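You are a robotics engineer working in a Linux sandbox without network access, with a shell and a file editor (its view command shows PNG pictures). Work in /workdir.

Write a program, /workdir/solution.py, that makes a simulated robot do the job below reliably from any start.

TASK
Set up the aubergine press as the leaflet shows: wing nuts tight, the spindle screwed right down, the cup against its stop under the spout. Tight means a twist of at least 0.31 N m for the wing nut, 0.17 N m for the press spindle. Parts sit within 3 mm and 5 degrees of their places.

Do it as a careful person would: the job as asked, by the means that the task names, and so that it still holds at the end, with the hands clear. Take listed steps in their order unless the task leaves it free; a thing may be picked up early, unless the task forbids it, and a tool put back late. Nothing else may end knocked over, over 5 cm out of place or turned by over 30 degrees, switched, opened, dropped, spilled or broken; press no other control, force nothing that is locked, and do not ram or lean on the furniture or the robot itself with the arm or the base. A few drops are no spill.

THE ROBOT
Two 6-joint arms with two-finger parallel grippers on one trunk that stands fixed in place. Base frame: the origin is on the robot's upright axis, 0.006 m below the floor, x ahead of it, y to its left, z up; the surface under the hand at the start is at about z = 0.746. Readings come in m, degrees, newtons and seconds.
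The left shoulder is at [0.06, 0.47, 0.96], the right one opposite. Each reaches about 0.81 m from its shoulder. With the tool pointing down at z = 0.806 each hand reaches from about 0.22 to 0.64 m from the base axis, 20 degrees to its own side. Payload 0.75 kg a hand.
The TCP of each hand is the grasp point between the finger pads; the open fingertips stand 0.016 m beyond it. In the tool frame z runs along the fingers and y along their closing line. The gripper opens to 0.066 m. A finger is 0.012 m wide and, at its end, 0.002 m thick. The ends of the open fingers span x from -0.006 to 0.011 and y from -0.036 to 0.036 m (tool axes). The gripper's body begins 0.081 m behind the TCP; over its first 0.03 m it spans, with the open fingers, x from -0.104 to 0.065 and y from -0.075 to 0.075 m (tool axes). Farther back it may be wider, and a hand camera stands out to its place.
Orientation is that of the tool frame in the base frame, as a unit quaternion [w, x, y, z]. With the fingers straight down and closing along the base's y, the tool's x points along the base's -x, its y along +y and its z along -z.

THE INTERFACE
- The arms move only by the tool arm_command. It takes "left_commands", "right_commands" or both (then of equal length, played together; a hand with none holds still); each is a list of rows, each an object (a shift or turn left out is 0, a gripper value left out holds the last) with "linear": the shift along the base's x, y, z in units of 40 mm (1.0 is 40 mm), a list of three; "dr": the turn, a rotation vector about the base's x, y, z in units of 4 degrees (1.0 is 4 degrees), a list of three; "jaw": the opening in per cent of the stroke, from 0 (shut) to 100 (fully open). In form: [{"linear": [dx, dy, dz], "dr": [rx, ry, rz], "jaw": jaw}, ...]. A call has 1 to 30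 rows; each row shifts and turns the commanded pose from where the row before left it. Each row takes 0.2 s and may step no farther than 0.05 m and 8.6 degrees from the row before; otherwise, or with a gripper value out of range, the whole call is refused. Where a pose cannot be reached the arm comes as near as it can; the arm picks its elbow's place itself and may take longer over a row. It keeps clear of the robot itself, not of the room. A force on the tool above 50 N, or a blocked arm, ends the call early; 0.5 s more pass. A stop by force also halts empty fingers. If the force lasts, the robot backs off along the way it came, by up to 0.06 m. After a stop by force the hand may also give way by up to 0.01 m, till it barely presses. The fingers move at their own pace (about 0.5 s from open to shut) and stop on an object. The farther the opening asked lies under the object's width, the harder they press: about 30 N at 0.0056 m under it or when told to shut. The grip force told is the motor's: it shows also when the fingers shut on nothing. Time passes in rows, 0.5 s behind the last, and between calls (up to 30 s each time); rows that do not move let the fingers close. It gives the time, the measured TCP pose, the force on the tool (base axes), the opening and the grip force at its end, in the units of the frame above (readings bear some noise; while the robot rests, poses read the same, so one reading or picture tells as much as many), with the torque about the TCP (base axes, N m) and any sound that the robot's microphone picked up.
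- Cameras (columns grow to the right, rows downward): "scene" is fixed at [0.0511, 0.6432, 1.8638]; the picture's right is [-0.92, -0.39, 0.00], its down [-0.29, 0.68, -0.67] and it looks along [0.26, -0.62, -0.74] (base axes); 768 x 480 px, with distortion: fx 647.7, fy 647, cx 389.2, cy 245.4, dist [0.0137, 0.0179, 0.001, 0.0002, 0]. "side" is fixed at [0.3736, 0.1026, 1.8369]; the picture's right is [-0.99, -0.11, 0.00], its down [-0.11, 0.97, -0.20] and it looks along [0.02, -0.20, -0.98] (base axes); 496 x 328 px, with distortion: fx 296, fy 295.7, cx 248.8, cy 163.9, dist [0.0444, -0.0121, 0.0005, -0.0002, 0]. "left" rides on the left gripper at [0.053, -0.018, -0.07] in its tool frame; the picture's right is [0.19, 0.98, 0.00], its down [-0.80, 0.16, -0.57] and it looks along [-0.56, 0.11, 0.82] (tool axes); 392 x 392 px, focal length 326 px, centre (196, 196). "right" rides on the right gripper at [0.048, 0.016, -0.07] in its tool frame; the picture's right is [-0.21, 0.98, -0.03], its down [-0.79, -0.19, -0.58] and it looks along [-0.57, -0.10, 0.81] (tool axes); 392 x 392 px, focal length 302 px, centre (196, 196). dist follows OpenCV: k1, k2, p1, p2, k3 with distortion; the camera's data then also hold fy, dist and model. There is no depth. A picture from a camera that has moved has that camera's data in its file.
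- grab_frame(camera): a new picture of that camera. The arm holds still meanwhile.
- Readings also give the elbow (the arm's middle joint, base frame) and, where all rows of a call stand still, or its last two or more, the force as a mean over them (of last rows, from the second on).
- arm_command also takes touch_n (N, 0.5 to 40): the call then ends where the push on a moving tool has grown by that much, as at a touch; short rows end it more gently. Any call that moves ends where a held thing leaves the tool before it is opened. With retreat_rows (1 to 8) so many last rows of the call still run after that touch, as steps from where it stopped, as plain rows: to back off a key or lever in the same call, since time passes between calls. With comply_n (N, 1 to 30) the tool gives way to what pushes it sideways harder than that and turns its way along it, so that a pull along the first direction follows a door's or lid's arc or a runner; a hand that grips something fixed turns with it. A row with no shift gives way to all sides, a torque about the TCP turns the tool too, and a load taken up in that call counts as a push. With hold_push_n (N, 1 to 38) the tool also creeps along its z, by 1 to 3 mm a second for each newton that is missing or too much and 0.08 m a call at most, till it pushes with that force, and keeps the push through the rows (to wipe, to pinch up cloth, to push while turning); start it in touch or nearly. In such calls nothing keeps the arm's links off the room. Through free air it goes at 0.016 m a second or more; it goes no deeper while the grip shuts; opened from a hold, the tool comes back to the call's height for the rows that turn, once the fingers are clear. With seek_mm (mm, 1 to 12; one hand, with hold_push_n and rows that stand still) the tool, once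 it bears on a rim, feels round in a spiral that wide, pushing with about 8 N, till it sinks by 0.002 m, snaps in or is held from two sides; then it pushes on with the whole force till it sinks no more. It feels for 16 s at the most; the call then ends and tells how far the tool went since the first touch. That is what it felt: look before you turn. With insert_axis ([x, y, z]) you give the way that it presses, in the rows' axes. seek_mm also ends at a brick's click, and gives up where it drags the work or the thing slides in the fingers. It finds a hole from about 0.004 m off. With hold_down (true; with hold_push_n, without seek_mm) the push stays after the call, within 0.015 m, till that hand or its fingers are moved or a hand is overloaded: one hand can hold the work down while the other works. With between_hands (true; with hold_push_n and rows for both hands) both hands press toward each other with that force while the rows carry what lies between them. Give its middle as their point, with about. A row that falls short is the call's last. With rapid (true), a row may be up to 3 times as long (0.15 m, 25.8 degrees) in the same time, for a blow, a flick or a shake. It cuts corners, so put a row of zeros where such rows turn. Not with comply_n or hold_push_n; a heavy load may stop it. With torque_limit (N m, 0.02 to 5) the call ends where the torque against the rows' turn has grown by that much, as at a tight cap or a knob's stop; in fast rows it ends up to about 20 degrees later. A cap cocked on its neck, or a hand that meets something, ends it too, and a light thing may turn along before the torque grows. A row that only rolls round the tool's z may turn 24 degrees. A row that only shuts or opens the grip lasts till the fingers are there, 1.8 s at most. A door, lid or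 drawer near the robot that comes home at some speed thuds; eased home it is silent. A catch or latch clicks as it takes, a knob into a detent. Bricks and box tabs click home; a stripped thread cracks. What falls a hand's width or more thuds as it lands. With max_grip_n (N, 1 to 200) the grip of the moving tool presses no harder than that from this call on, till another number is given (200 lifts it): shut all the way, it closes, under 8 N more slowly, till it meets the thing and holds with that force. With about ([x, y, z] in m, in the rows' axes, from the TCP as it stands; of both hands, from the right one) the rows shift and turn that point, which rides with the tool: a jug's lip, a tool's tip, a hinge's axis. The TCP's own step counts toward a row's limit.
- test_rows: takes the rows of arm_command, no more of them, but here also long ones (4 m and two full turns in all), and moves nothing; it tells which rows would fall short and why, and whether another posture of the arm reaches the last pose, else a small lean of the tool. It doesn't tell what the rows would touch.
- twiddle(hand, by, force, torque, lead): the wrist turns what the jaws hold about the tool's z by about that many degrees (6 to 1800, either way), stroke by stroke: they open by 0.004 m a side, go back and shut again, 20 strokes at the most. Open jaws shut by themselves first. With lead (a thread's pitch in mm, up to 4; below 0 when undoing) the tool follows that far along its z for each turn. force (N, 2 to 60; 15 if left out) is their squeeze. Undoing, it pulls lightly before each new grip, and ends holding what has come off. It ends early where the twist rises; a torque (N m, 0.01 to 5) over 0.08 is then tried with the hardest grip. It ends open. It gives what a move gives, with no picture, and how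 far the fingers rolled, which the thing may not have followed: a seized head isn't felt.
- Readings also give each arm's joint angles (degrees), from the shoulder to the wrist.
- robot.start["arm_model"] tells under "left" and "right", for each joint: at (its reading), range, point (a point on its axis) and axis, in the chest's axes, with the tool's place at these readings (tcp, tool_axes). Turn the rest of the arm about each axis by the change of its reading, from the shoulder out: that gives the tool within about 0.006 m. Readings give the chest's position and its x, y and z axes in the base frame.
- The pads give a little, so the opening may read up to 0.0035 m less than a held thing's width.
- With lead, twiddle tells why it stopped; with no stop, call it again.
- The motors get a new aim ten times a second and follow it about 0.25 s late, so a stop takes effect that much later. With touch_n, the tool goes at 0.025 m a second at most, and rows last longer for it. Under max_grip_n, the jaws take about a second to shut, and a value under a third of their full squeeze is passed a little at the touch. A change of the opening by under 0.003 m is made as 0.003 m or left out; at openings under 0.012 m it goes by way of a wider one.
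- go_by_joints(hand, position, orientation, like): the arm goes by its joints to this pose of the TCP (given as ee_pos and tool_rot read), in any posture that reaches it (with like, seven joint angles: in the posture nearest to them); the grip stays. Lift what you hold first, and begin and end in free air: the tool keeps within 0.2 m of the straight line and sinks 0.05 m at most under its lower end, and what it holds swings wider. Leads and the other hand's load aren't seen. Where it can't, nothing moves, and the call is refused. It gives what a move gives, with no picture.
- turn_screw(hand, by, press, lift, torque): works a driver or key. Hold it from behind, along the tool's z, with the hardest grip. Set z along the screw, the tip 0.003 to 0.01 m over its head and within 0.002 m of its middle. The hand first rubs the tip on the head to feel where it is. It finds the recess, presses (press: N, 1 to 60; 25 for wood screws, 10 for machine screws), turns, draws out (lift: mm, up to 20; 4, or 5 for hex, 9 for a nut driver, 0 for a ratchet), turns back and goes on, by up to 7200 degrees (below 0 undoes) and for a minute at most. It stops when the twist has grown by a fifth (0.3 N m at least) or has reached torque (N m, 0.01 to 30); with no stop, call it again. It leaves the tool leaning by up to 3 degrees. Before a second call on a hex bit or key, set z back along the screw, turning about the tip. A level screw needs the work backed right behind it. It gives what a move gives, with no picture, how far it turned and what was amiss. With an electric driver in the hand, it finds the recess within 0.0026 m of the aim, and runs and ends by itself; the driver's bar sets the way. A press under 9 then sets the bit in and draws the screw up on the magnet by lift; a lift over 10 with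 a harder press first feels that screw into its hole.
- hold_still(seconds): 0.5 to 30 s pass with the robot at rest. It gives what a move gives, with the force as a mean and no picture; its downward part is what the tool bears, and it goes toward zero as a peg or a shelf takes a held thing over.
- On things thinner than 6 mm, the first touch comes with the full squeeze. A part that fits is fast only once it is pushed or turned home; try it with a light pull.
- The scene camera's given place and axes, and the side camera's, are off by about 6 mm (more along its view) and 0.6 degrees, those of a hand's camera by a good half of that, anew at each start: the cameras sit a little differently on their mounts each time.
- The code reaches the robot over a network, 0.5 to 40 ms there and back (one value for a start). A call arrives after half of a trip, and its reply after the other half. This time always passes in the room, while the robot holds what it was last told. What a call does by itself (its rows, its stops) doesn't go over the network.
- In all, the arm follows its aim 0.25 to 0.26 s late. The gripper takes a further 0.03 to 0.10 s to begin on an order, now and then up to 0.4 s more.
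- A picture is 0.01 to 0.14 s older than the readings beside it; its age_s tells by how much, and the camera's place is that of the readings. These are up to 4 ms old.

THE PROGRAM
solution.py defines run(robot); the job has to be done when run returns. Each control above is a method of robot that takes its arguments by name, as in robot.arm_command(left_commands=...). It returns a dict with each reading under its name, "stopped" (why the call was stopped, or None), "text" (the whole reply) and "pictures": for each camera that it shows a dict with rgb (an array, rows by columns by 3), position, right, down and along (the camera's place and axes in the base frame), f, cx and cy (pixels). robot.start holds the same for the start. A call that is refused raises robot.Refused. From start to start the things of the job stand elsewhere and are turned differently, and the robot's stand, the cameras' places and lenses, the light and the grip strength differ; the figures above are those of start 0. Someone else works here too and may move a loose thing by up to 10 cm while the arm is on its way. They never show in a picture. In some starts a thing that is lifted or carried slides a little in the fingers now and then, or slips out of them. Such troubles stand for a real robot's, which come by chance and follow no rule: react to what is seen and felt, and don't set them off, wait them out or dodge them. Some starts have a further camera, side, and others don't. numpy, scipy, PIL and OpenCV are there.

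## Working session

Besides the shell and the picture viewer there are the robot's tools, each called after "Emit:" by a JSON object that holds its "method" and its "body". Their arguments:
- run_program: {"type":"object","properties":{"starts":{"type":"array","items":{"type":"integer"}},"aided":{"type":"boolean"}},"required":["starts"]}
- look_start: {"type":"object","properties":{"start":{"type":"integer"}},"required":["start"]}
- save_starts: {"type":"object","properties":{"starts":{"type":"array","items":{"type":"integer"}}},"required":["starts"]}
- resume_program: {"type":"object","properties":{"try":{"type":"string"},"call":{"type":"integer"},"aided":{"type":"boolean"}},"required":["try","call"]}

Start 0 reads:
clock: 0.0
left_ee_pos: [0.2902, -0.002, 1.0477]
left_tool_rot: [-0.004, 0.001, 1.0, 0.007]
left_force: [-0.5, 1.7, -1.5]
left_ft_torque: [-0.06, 0.01, 0.04]
left_opening: 0.066
left_gripper_force: 0.0
left_joint angles: [64.0, 43.4, 0.0, 25.0, 0.1, 112.5, 63.9]
left_elbow: [0.1691, 0.246, 1.1372]
right_ee_pos: [0.2966, -0.2948, 1.1326]
right_tool_rot: [-0.003, -0.001, 1.0, -0.002]
right_force: [0.3, -0.1, 0.1]
right_ft_torque: [0.01, 0.02, 0.03]
right_opening: 0.066
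right_gripper_force: 0.1
right_joint angles: [36.5, -10.6, 0.0, 87.9, 0.1, 103.2, 36.4]
right_elbow: [0.063, -0.4682, 1.2659]
chest position: [0.0001, -0.0001, 0.96]
chest axes: [[1.0, 0.0004, 0.0], [-0.0004, 1.0, 0.0], [0.0, 0.0, 1.0]]
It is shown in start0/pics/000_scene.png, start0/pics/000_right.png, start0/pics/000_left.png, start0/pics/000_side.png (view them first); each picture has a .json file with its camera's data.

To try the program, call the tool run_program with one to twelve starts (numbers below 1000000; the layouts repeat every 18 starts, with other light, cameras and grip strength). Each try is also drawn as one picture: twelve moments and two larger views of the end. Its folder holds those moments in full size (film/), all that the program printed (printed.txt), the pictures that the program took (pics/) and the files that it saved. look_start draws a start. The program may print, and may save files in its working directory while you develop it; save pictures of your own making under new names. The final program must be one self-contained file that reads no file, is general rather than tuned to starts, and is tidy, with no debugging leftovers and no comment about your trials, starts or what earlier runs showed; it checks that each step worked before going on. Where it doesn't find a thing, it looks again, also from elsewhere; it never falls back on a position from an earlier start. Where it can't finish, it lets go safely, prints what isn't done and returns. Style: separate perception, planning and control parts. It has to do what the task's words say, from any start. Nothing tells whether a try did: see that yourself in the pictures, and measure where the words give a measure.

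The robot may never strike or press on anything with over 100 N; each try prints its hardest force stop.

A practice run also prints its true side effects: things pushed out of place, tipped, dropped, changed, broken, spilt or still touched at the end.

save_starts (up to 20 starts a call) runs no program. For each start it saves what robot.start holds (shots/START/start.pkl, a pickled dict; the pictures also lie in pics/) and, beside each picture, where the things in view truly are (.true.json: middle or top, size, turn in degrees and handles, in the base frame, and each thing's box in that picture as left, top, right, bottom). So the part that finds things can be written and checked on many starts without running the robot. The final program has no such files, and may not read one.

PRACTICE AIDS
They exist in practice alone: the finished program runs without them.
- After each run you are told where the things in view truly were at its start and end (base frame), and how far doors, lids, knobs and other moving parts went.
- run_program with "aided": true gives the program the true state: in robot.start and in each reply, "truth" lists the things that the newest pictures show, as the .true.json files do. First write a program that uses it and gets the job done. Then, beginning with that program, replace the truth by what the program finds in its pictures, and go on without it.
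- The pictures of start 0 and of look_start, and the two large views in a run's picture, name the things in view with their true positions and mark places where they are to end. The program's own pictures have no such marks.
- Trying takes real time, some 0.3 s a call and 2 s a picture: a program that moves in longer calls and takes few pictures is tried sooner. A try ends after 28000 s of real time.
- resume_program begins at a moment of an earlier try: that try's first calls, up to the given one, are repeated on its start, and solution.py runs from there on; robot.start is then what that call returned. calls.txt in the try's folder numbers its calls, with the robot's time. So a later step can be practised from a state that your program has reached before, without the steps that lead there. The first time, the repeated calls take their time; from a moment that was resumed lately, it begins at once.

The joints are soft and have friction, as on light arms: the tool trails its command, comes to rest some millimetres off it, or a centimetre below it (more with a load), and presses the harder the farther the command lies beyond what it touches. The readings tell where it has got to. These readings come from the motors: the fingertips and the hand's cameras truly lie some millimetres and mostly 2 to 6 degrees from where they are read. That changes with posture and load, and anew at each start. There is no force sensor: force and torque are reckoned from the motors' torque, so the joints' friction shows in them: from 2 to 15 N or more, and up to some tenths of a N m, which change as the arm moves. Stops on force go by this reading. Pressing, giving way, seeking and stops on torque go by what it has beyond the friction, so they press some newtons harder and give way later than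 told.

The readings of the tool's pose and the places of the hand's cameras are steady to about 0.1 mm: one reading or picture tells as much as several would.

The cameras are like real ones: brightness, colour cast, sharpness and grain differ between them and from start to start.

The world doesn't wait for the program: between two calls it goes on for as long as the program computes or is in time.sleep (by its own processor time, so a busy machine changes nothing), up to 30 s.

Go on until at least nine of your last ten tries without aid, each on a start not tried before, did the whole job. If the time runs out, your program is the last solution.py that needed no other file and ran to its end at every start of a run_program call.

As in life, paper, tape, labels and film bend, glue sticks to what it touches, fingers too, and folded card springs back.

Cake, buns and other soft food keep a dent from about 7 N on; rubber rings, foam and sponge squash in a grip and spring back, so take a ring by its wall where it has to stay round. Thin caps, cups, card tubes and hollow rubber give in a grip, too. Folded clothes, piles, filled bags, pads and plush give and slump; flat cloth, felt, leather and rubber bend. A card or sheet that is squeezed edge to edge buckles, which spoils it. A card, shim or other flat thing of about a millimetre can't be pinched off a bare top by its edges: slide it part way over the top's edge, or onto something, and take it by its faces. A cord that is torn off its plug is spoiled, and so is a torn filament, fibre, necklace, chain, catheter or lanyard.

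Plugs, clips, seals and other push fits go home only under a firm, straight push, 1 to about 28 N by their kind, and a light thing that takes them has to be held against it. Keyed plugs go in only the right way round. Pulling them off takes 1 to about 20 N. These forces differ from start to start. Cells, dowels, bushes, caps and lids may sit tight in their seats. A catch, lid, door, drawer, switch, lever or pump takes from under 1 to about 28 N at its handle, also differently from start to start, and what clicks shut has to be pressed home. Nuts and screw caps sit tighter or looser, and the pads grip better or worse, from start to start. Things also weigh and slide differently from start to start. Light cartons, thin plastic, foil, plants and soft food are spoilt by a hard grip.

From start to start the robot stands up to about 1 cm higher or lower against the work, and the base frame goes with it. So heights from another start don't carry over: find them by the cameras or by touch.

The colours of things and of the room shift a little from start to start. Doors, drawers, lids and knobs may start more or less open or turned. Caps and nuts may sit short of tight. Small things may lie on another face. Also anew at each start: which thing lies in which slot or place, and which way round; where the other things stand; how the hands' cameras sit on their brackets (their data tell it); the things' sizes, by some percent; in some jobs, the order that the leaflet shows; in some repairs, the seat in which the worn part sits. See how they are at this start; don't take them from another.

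```bash
cd /workdir; ls -laR . | head -60; cat start0/pics/*.json
```

```text
.:
total 16
drwxr-xr-x  4 agent agent 4096 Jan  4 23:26 .
drwxr-xr-x 22 root  root  4096 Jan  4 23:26 ..
drwxr-xr-x  2 agent agent 4096 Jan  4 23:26 pics
drwxr-xr-x  3 agent agent 4096 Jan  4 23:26 start0

./pics:
total 8
drwxr-xr-x 2 agent agent 4096 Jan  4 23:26 .
drwxr-xr-x 4 agent agent 4096 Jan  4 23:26 ..

./start0:
total 12
drwxr-xr-x 3 agent agent 4096 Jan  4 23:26 .
drwxr-xr-x 4 agent agent 4096 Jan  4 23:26 ..
drwxr-xr-x 2 agent agent 4096 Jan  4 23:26 pics

./start0/pics:
total 1272
drwxr-xr-x 2 agent agent   4096 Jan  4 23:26 .
drwxr-xr-x 3 agent agent   4096 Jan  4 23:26 ..
-rw-r--r-- 1 agent agent    199 Jan  1  1970 000_left.json
-rw-r--r-- 1 agent agent 193239 Jan  1  1970 000_left.png
-rw-r--r-- 1 agent agent    198 Jan  1  1970 000_right.json
-rw-r--r-- 1 agent agent 199096 Jan  1  1970 000_right.png
-rw-r--r-- 1 agent agent    273 Jan  1  1970 000_scene.json
-rw-r--r-- 1 agent agent 603659 Jan  1  1970 000_scene.png
-rw-r--r-- 1 agent agent    277 Jan  1  1970 000_side.json
-rw-r--r-- 1 agent agent 272738 Jan  1  1970 000_side.png
{"position": [0.2371, -0.0222, 1.1187], "right": [-0.1924, 0.9812, 0.0134], "down": [0.8086, 0.1508, 0.5688], "along": [0.5561, 0.1204, -0.8224], "f": 326.5, "cx": 196.0, "cy": 196.0, "age_s": 0.118}{"position": [0.248, -0.2779, 1.2034], "right": [0.2112, 0.9772, 0.023], "down": [0.7952, -0.1854, 0.5773], "along": [0.5685, -0.1035, -0.8162], "f": 302.0, "cx": 196.0, "cy": 196.0, "age_s": 0.106}{"position": [0.0511, 0.6432, 1.8638], "right": [-0.9203, -0.3912, 0.0], "down": [-0.2902, 0.6828, -0.6704], "along": [0.2623, -0.617, -0.742], "f": 647.7, "cx": 389.2, "cy": 245.4, "fy": 647.0, "dist": [0.0137, 0.0179, 0.001, 0.0002, 0], "model": "radial", "age_s":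 0.102}{"position": [0.3736, 0.1026, 1.8369], "right": [-0.9941, -0.108, 0.0], "down": [-0.1058, 0.9738, -0.2013], "along": [0.0217, -0.2001, -0.9795], "f": 296.0, "cx": 248.8, "cy": 163.9, "fy": 295.7, "dist": [0.0444, -0.0121, 0.0005, -0.0002, 0], "model": "radial", "age_s": 0.113}
```

View /workdir/start0/pics/000_scene.png

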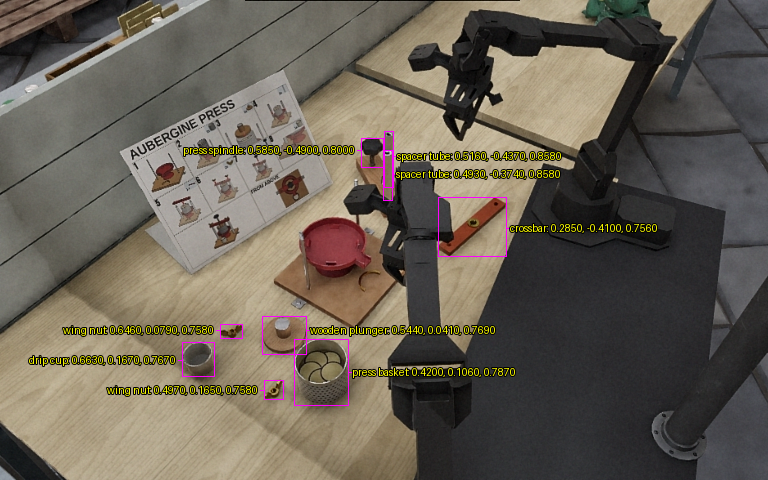

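View /workdir/start0/pics/000_right.png

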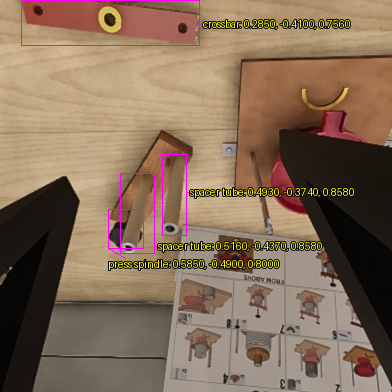

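View /workdir/start0/pics/000_left.png

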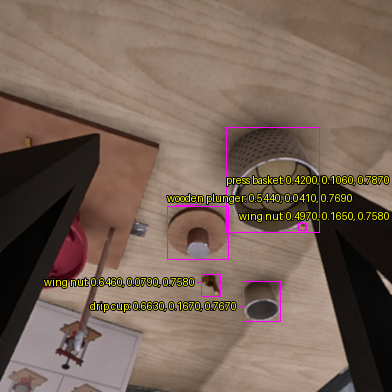

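View /workdir/start0/pics/000_side.png

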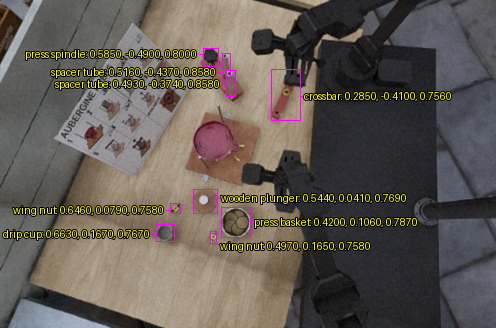

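Emit:
{"method": "save_starts", "body": {"starts": [0,1,2,3,4,5,6,7,8,9,10,11,12,13,14,15,16,17]}}

```text
shots/0: start.pkl, pics/000_scene.true.json, pics/000_right.true.json, pics/000_left.true.json, pics/000_side.true.json
shots/1: start.pkl, pics/000_scene.true.json, pics/000_right.true.json, pics/000_left.true.json, pics/000_side.true.json
shots/2: start.pkl, pics/000_scene.true.json, pics/000_right.true.json, pics/000_left.true.json, pics/000_side.true.json
shots/3: start.pkl, pics/000_scene.true.json, pics/000_right.true.json, pics/000_left.true.json, pics/000_side.true.json
shots/4: start.pkl, pics/000_scene.true.json, pics/000_right.true.json, pics/000_left.true.json, pics/000_side.true.json
shots/5: start.pkl, pics/000_scene.true.json, pics/000_right.true.json, pics/000_left.true.json, pics/000_side.true.json
shots/6: start.pkl, pics/000_scene.true.json, pics/000_right.true.json, pics/000_left.true.json, pics/000_side.true.json
shots/7: start.pkl, pics/000_scene.true.json, pics/000_right.true.json, pics/000_left.true.json, pics/000_side.true.json
shots/8: start.pkl, pics/000_scene.true.json, pics/000_right.true.json, pics/000_left.true.json, pics/000_side.true.json
shots/9: start.pkl, pics/000_scene.true.json, pics/000_right.true.json, pics/000_left.true.json, pics/000_side.true.json
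shots/10: start.pkl, pics/000_scene.true.json, pics/000_right.true.json, pics/000_left.true.json, pics/000_side.true.json
shots/11: start.pkl, pics/000_scene.true.json, pics/000_right.true.json, pics/000_left.true.json, pics/000_side.true.json
shots/12: start.pkl, pics/000_scene.true.json, pics/000_right.true.json, pics/000_left.true.json, pics/000_side.true.json
shots/13: start.pkl, pics/000_scene.true.json, pics/000_right.true.json, pics/000_left.true.json, pics/000_side.true.json
shots/14: start.pkl, pics/000_scene.true.json, pics/000_right.true.json, pics/000_left.true.json, pics/000_side.true.json
shots/15: start.pkl, pics/000_scene.true.json, pics/000_right.true.json, pics/000_left.true.json, pics/000_side.true.json
shots/16: start.pkl, pics/000_scene.true.json, pics/000_right.true.json, pics/000_left.true.json, pics/000_side.true.json
shots/17: start.pkl, pics/000_scene.true.json, pics/000_right.true.json, pics/000_left.true.json, pics/000_side.true.json
```

```bash
cd /workdir; ls -R shots | head -40; nproc; free -g; python3 -c "import sys,cv2,scipy,numpy;print(sys.version,cv2.__version__,scipy.__version__,numpy.__version__)"; pip list 2>/dev/null
```

```text
shots:
0
1
10
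11
12
13
14
15
16
17
2
3
4
5
6
7
8
9

shots/0:
pics
start.pkl

shots/0/pics:
000_left.json
000_left.png
000_left.true.json
000_right.json
000_right.png
000_right.true.json
000_scene.json
000_scene.png
000_scene.true.json
000_side.json
000_side.png
000_side.true.json

shots/1:
pics
2
               total        used        free      shared  buff/cache   available
Mem:               3           0           3           0           0           3
Swap:              0           0           0
3.13.15 (main, Aug  5 2026, 12:25:43) [GCC 15.3.0] 4.12.0 1.16.1 2.3.5
```

```bash
cd /workdir; mkdir -p tmp; python3 -c "
import cv2,numpy as np
for k in range(3):
    ims=[cv2.imread(f'shots/{i}/pics/000_scene.png') for i in range(k*6,k*6+6)]
    print([im.shape for im in ims])
    ims=[cv2.resize(im,(768,480)) for im in ims]
    cv2.imwrite(f'tmp/sc{k}.png',np.vstack([np.hstack(ims[j*2:j*2+2]) for j in range(3)]))
im=cv2.imread('shots/0/pics/000_scene.png')
cv2.imwrite('tmp/leaf.png',cv2.resize(im[60:280,110:340],None,fx=5,fy=5,interpolation=cv2.INTER_CUBIC))
"
```

```text
[(480, 768, 3), (480, 768, 3), (480, 768, 3), (480, 768, 3), (480, 768, 3), (480, 768, 3)]
[(480, 768, 3), (480, 768, 3), (480, 768, 3), (480, 768, 3), (480, 768, 3), (480, 768, 3)]
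[(480, 768, 3), (480, 768, 3), (480, 768, 3), (480, 768, 3), (480, 768, 3), (480, 768, 3)]
```

View /workdir/tmp/leaf.png

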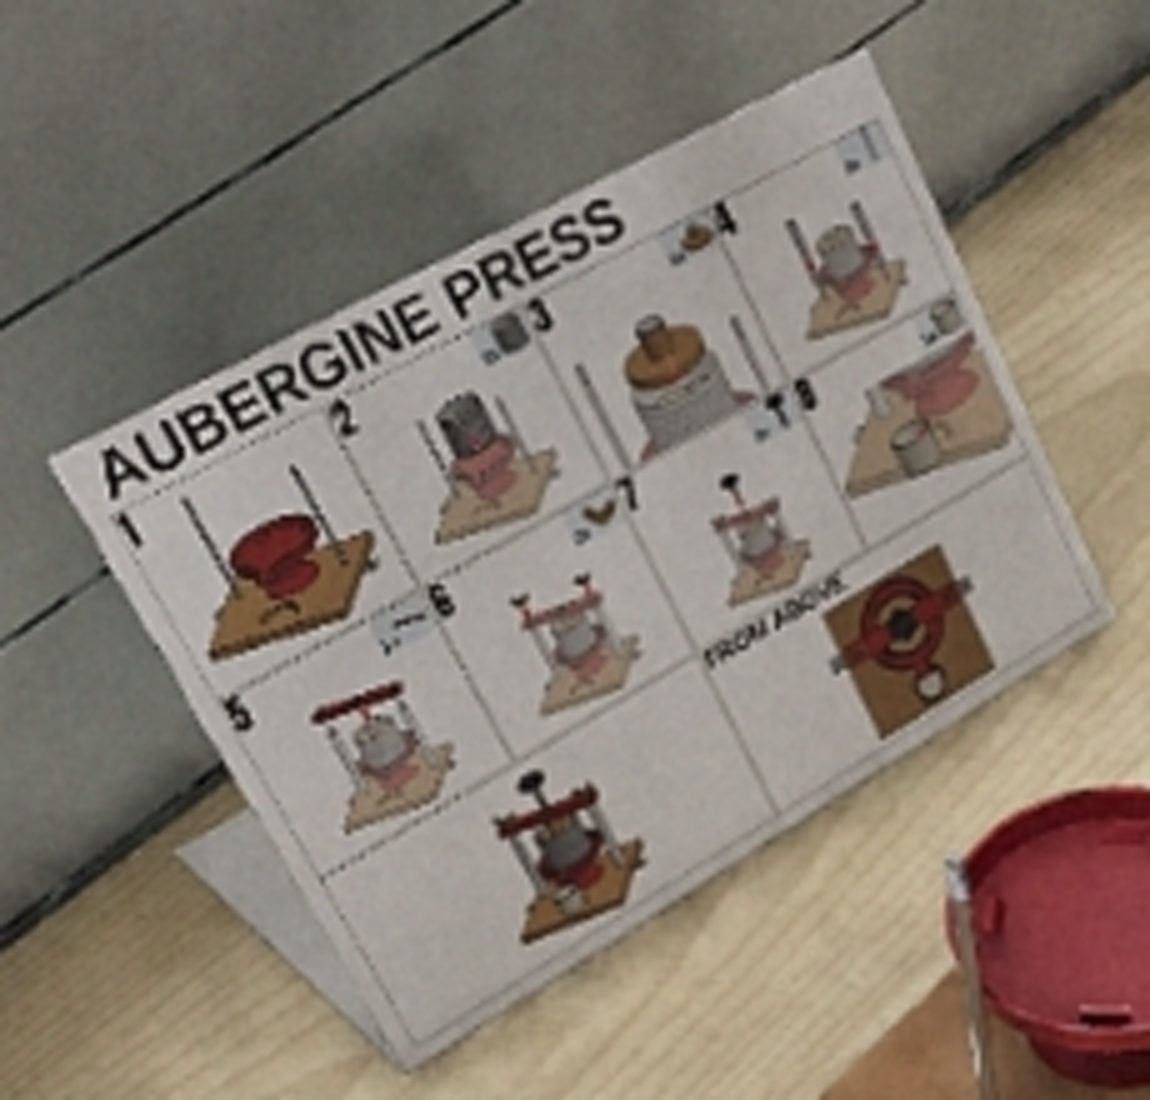

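View /workdir/tmp/sc0.png

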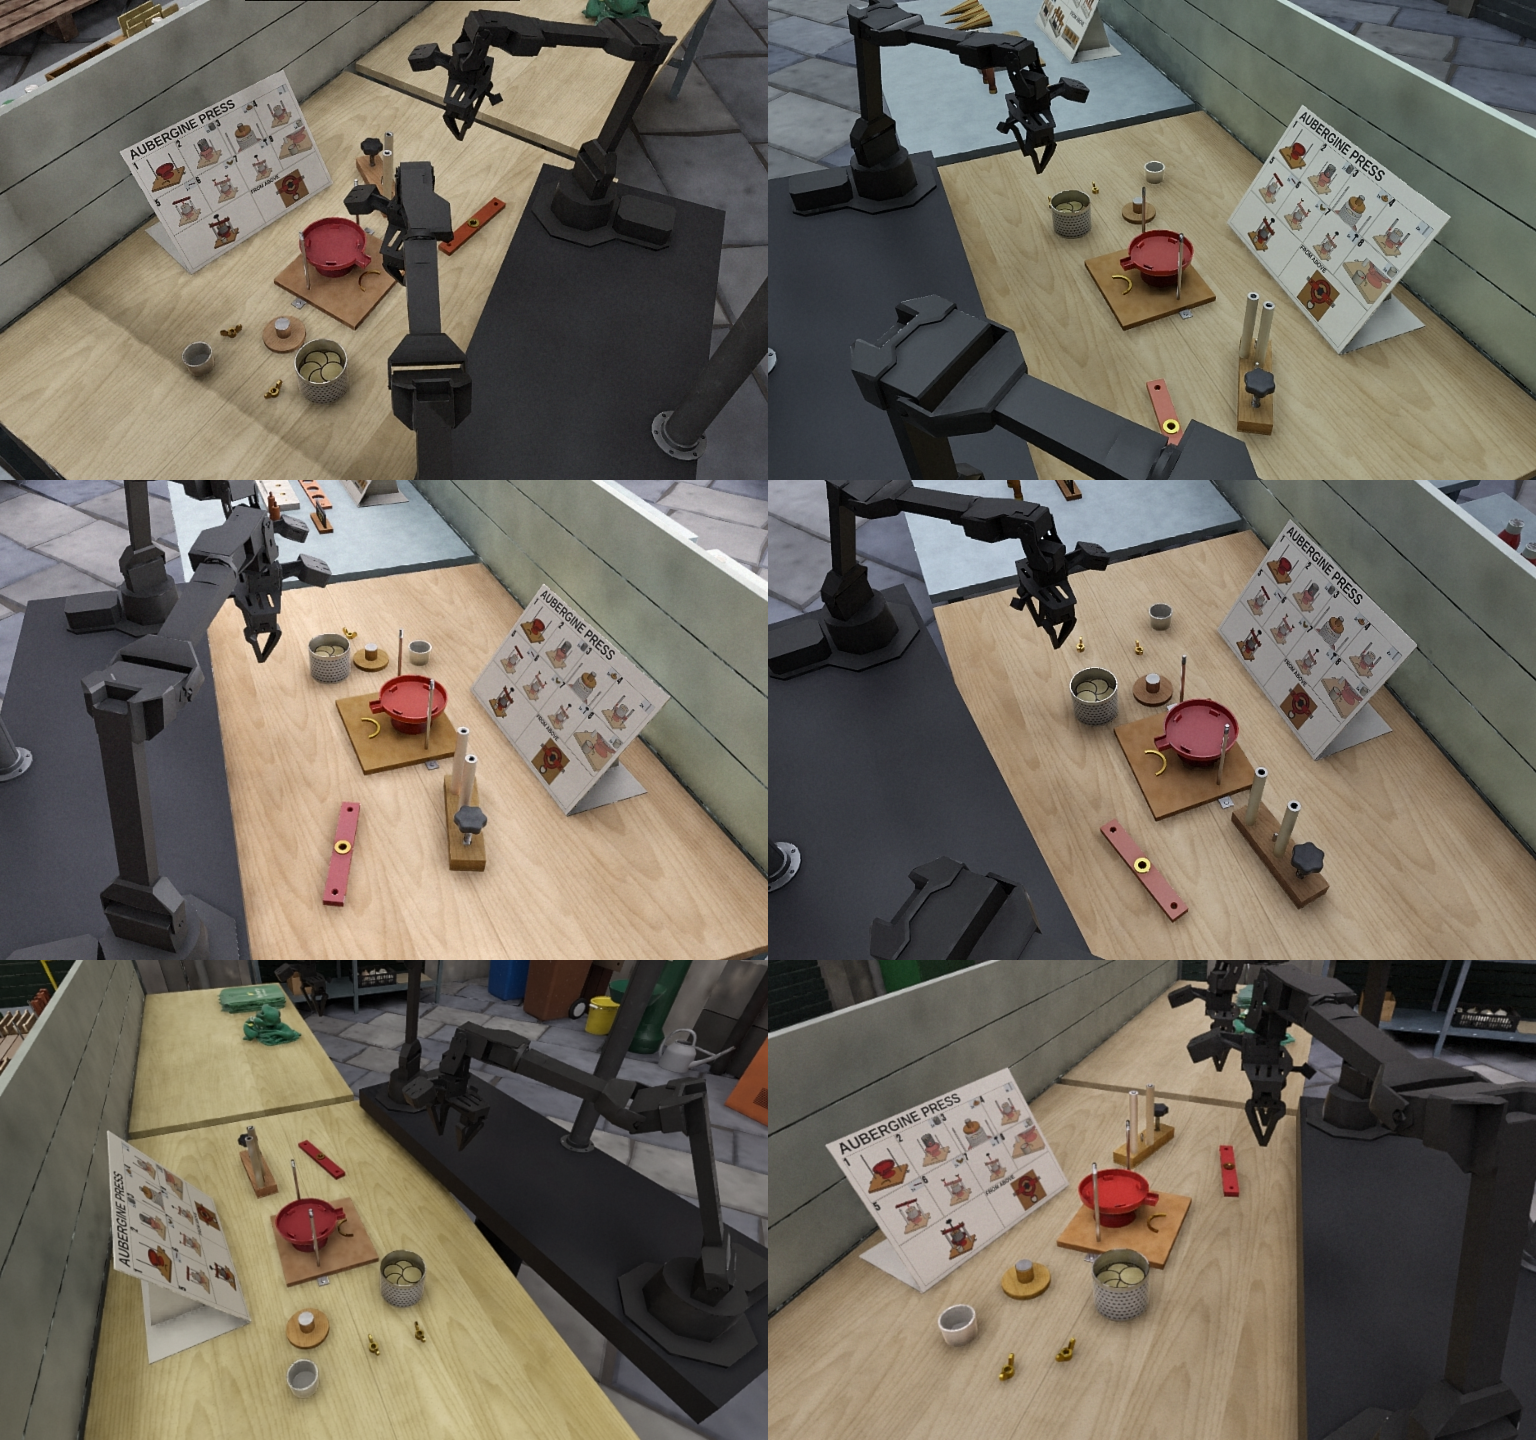

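View /workdir/tmp/sc1.png

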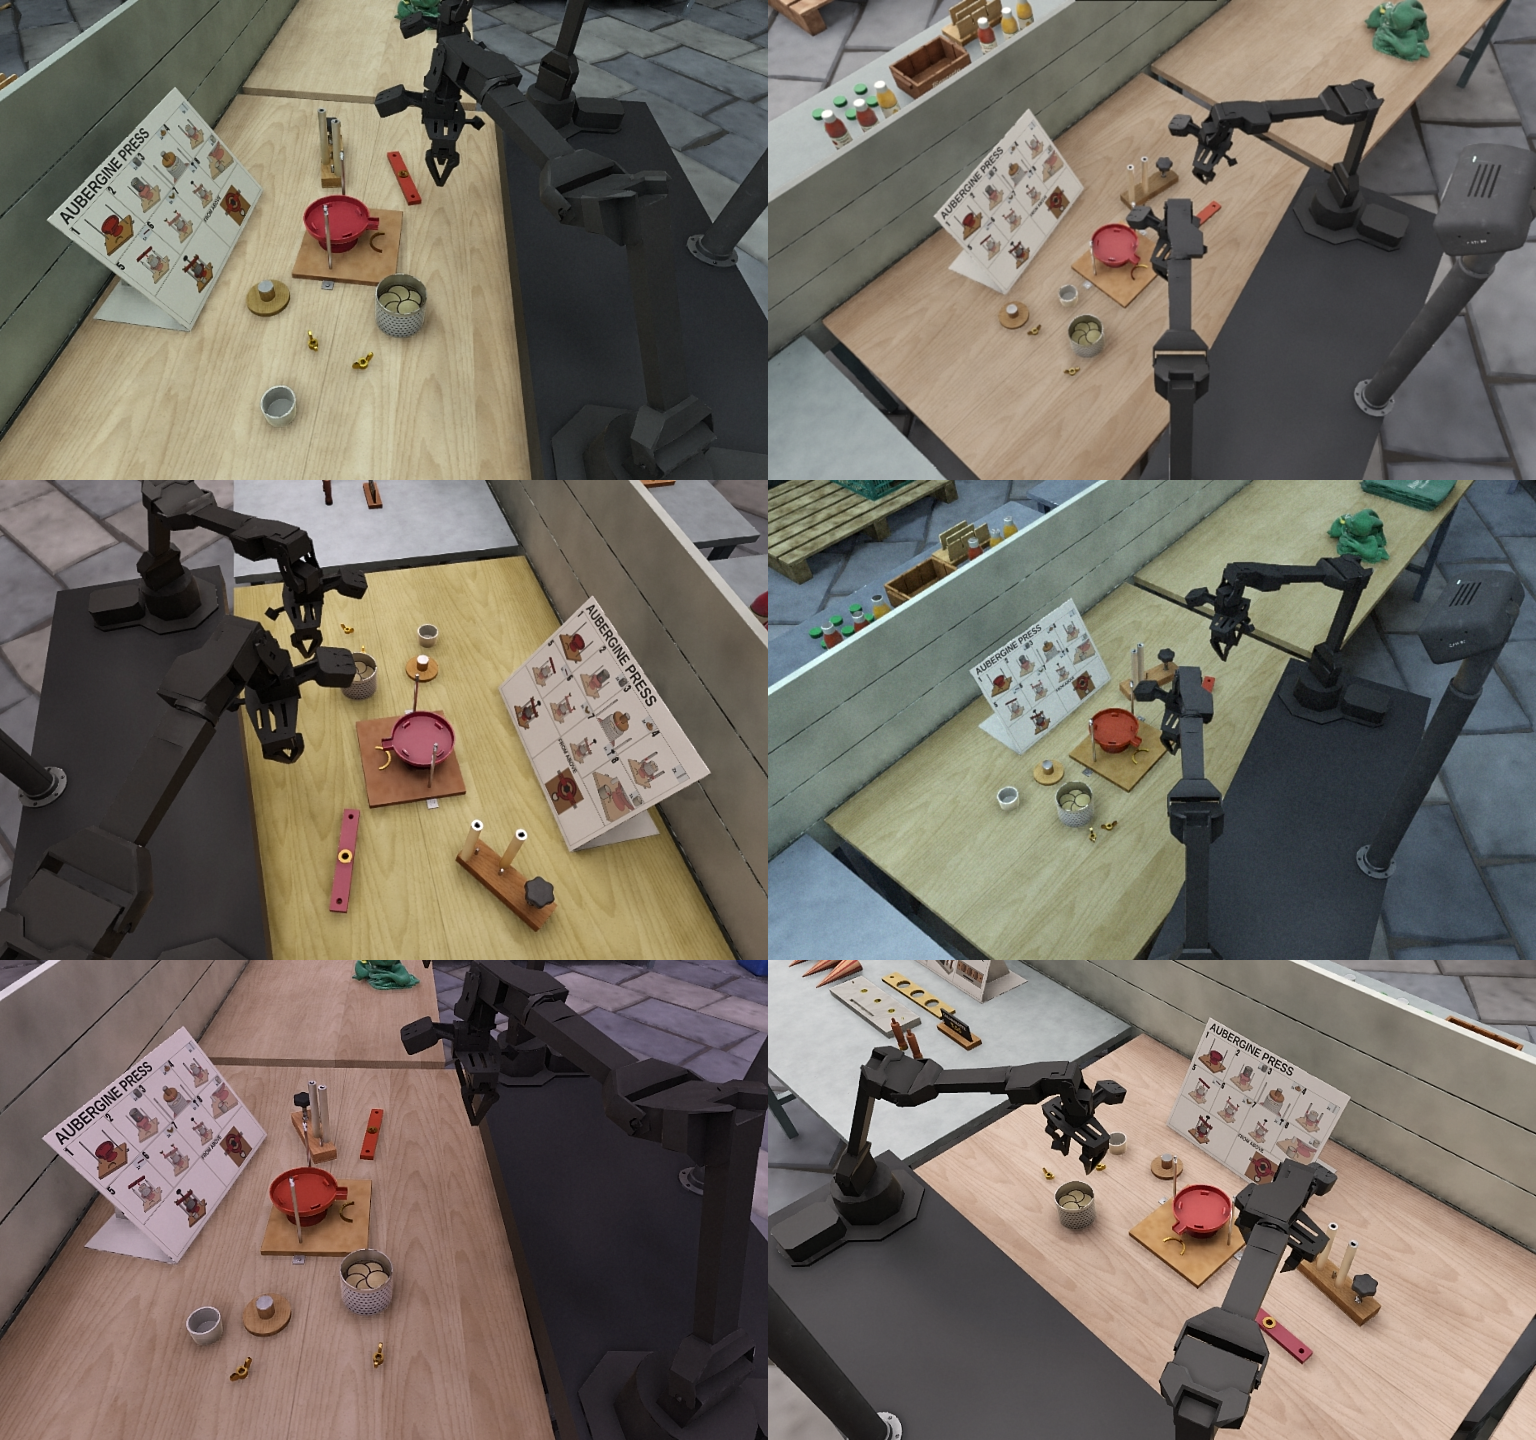

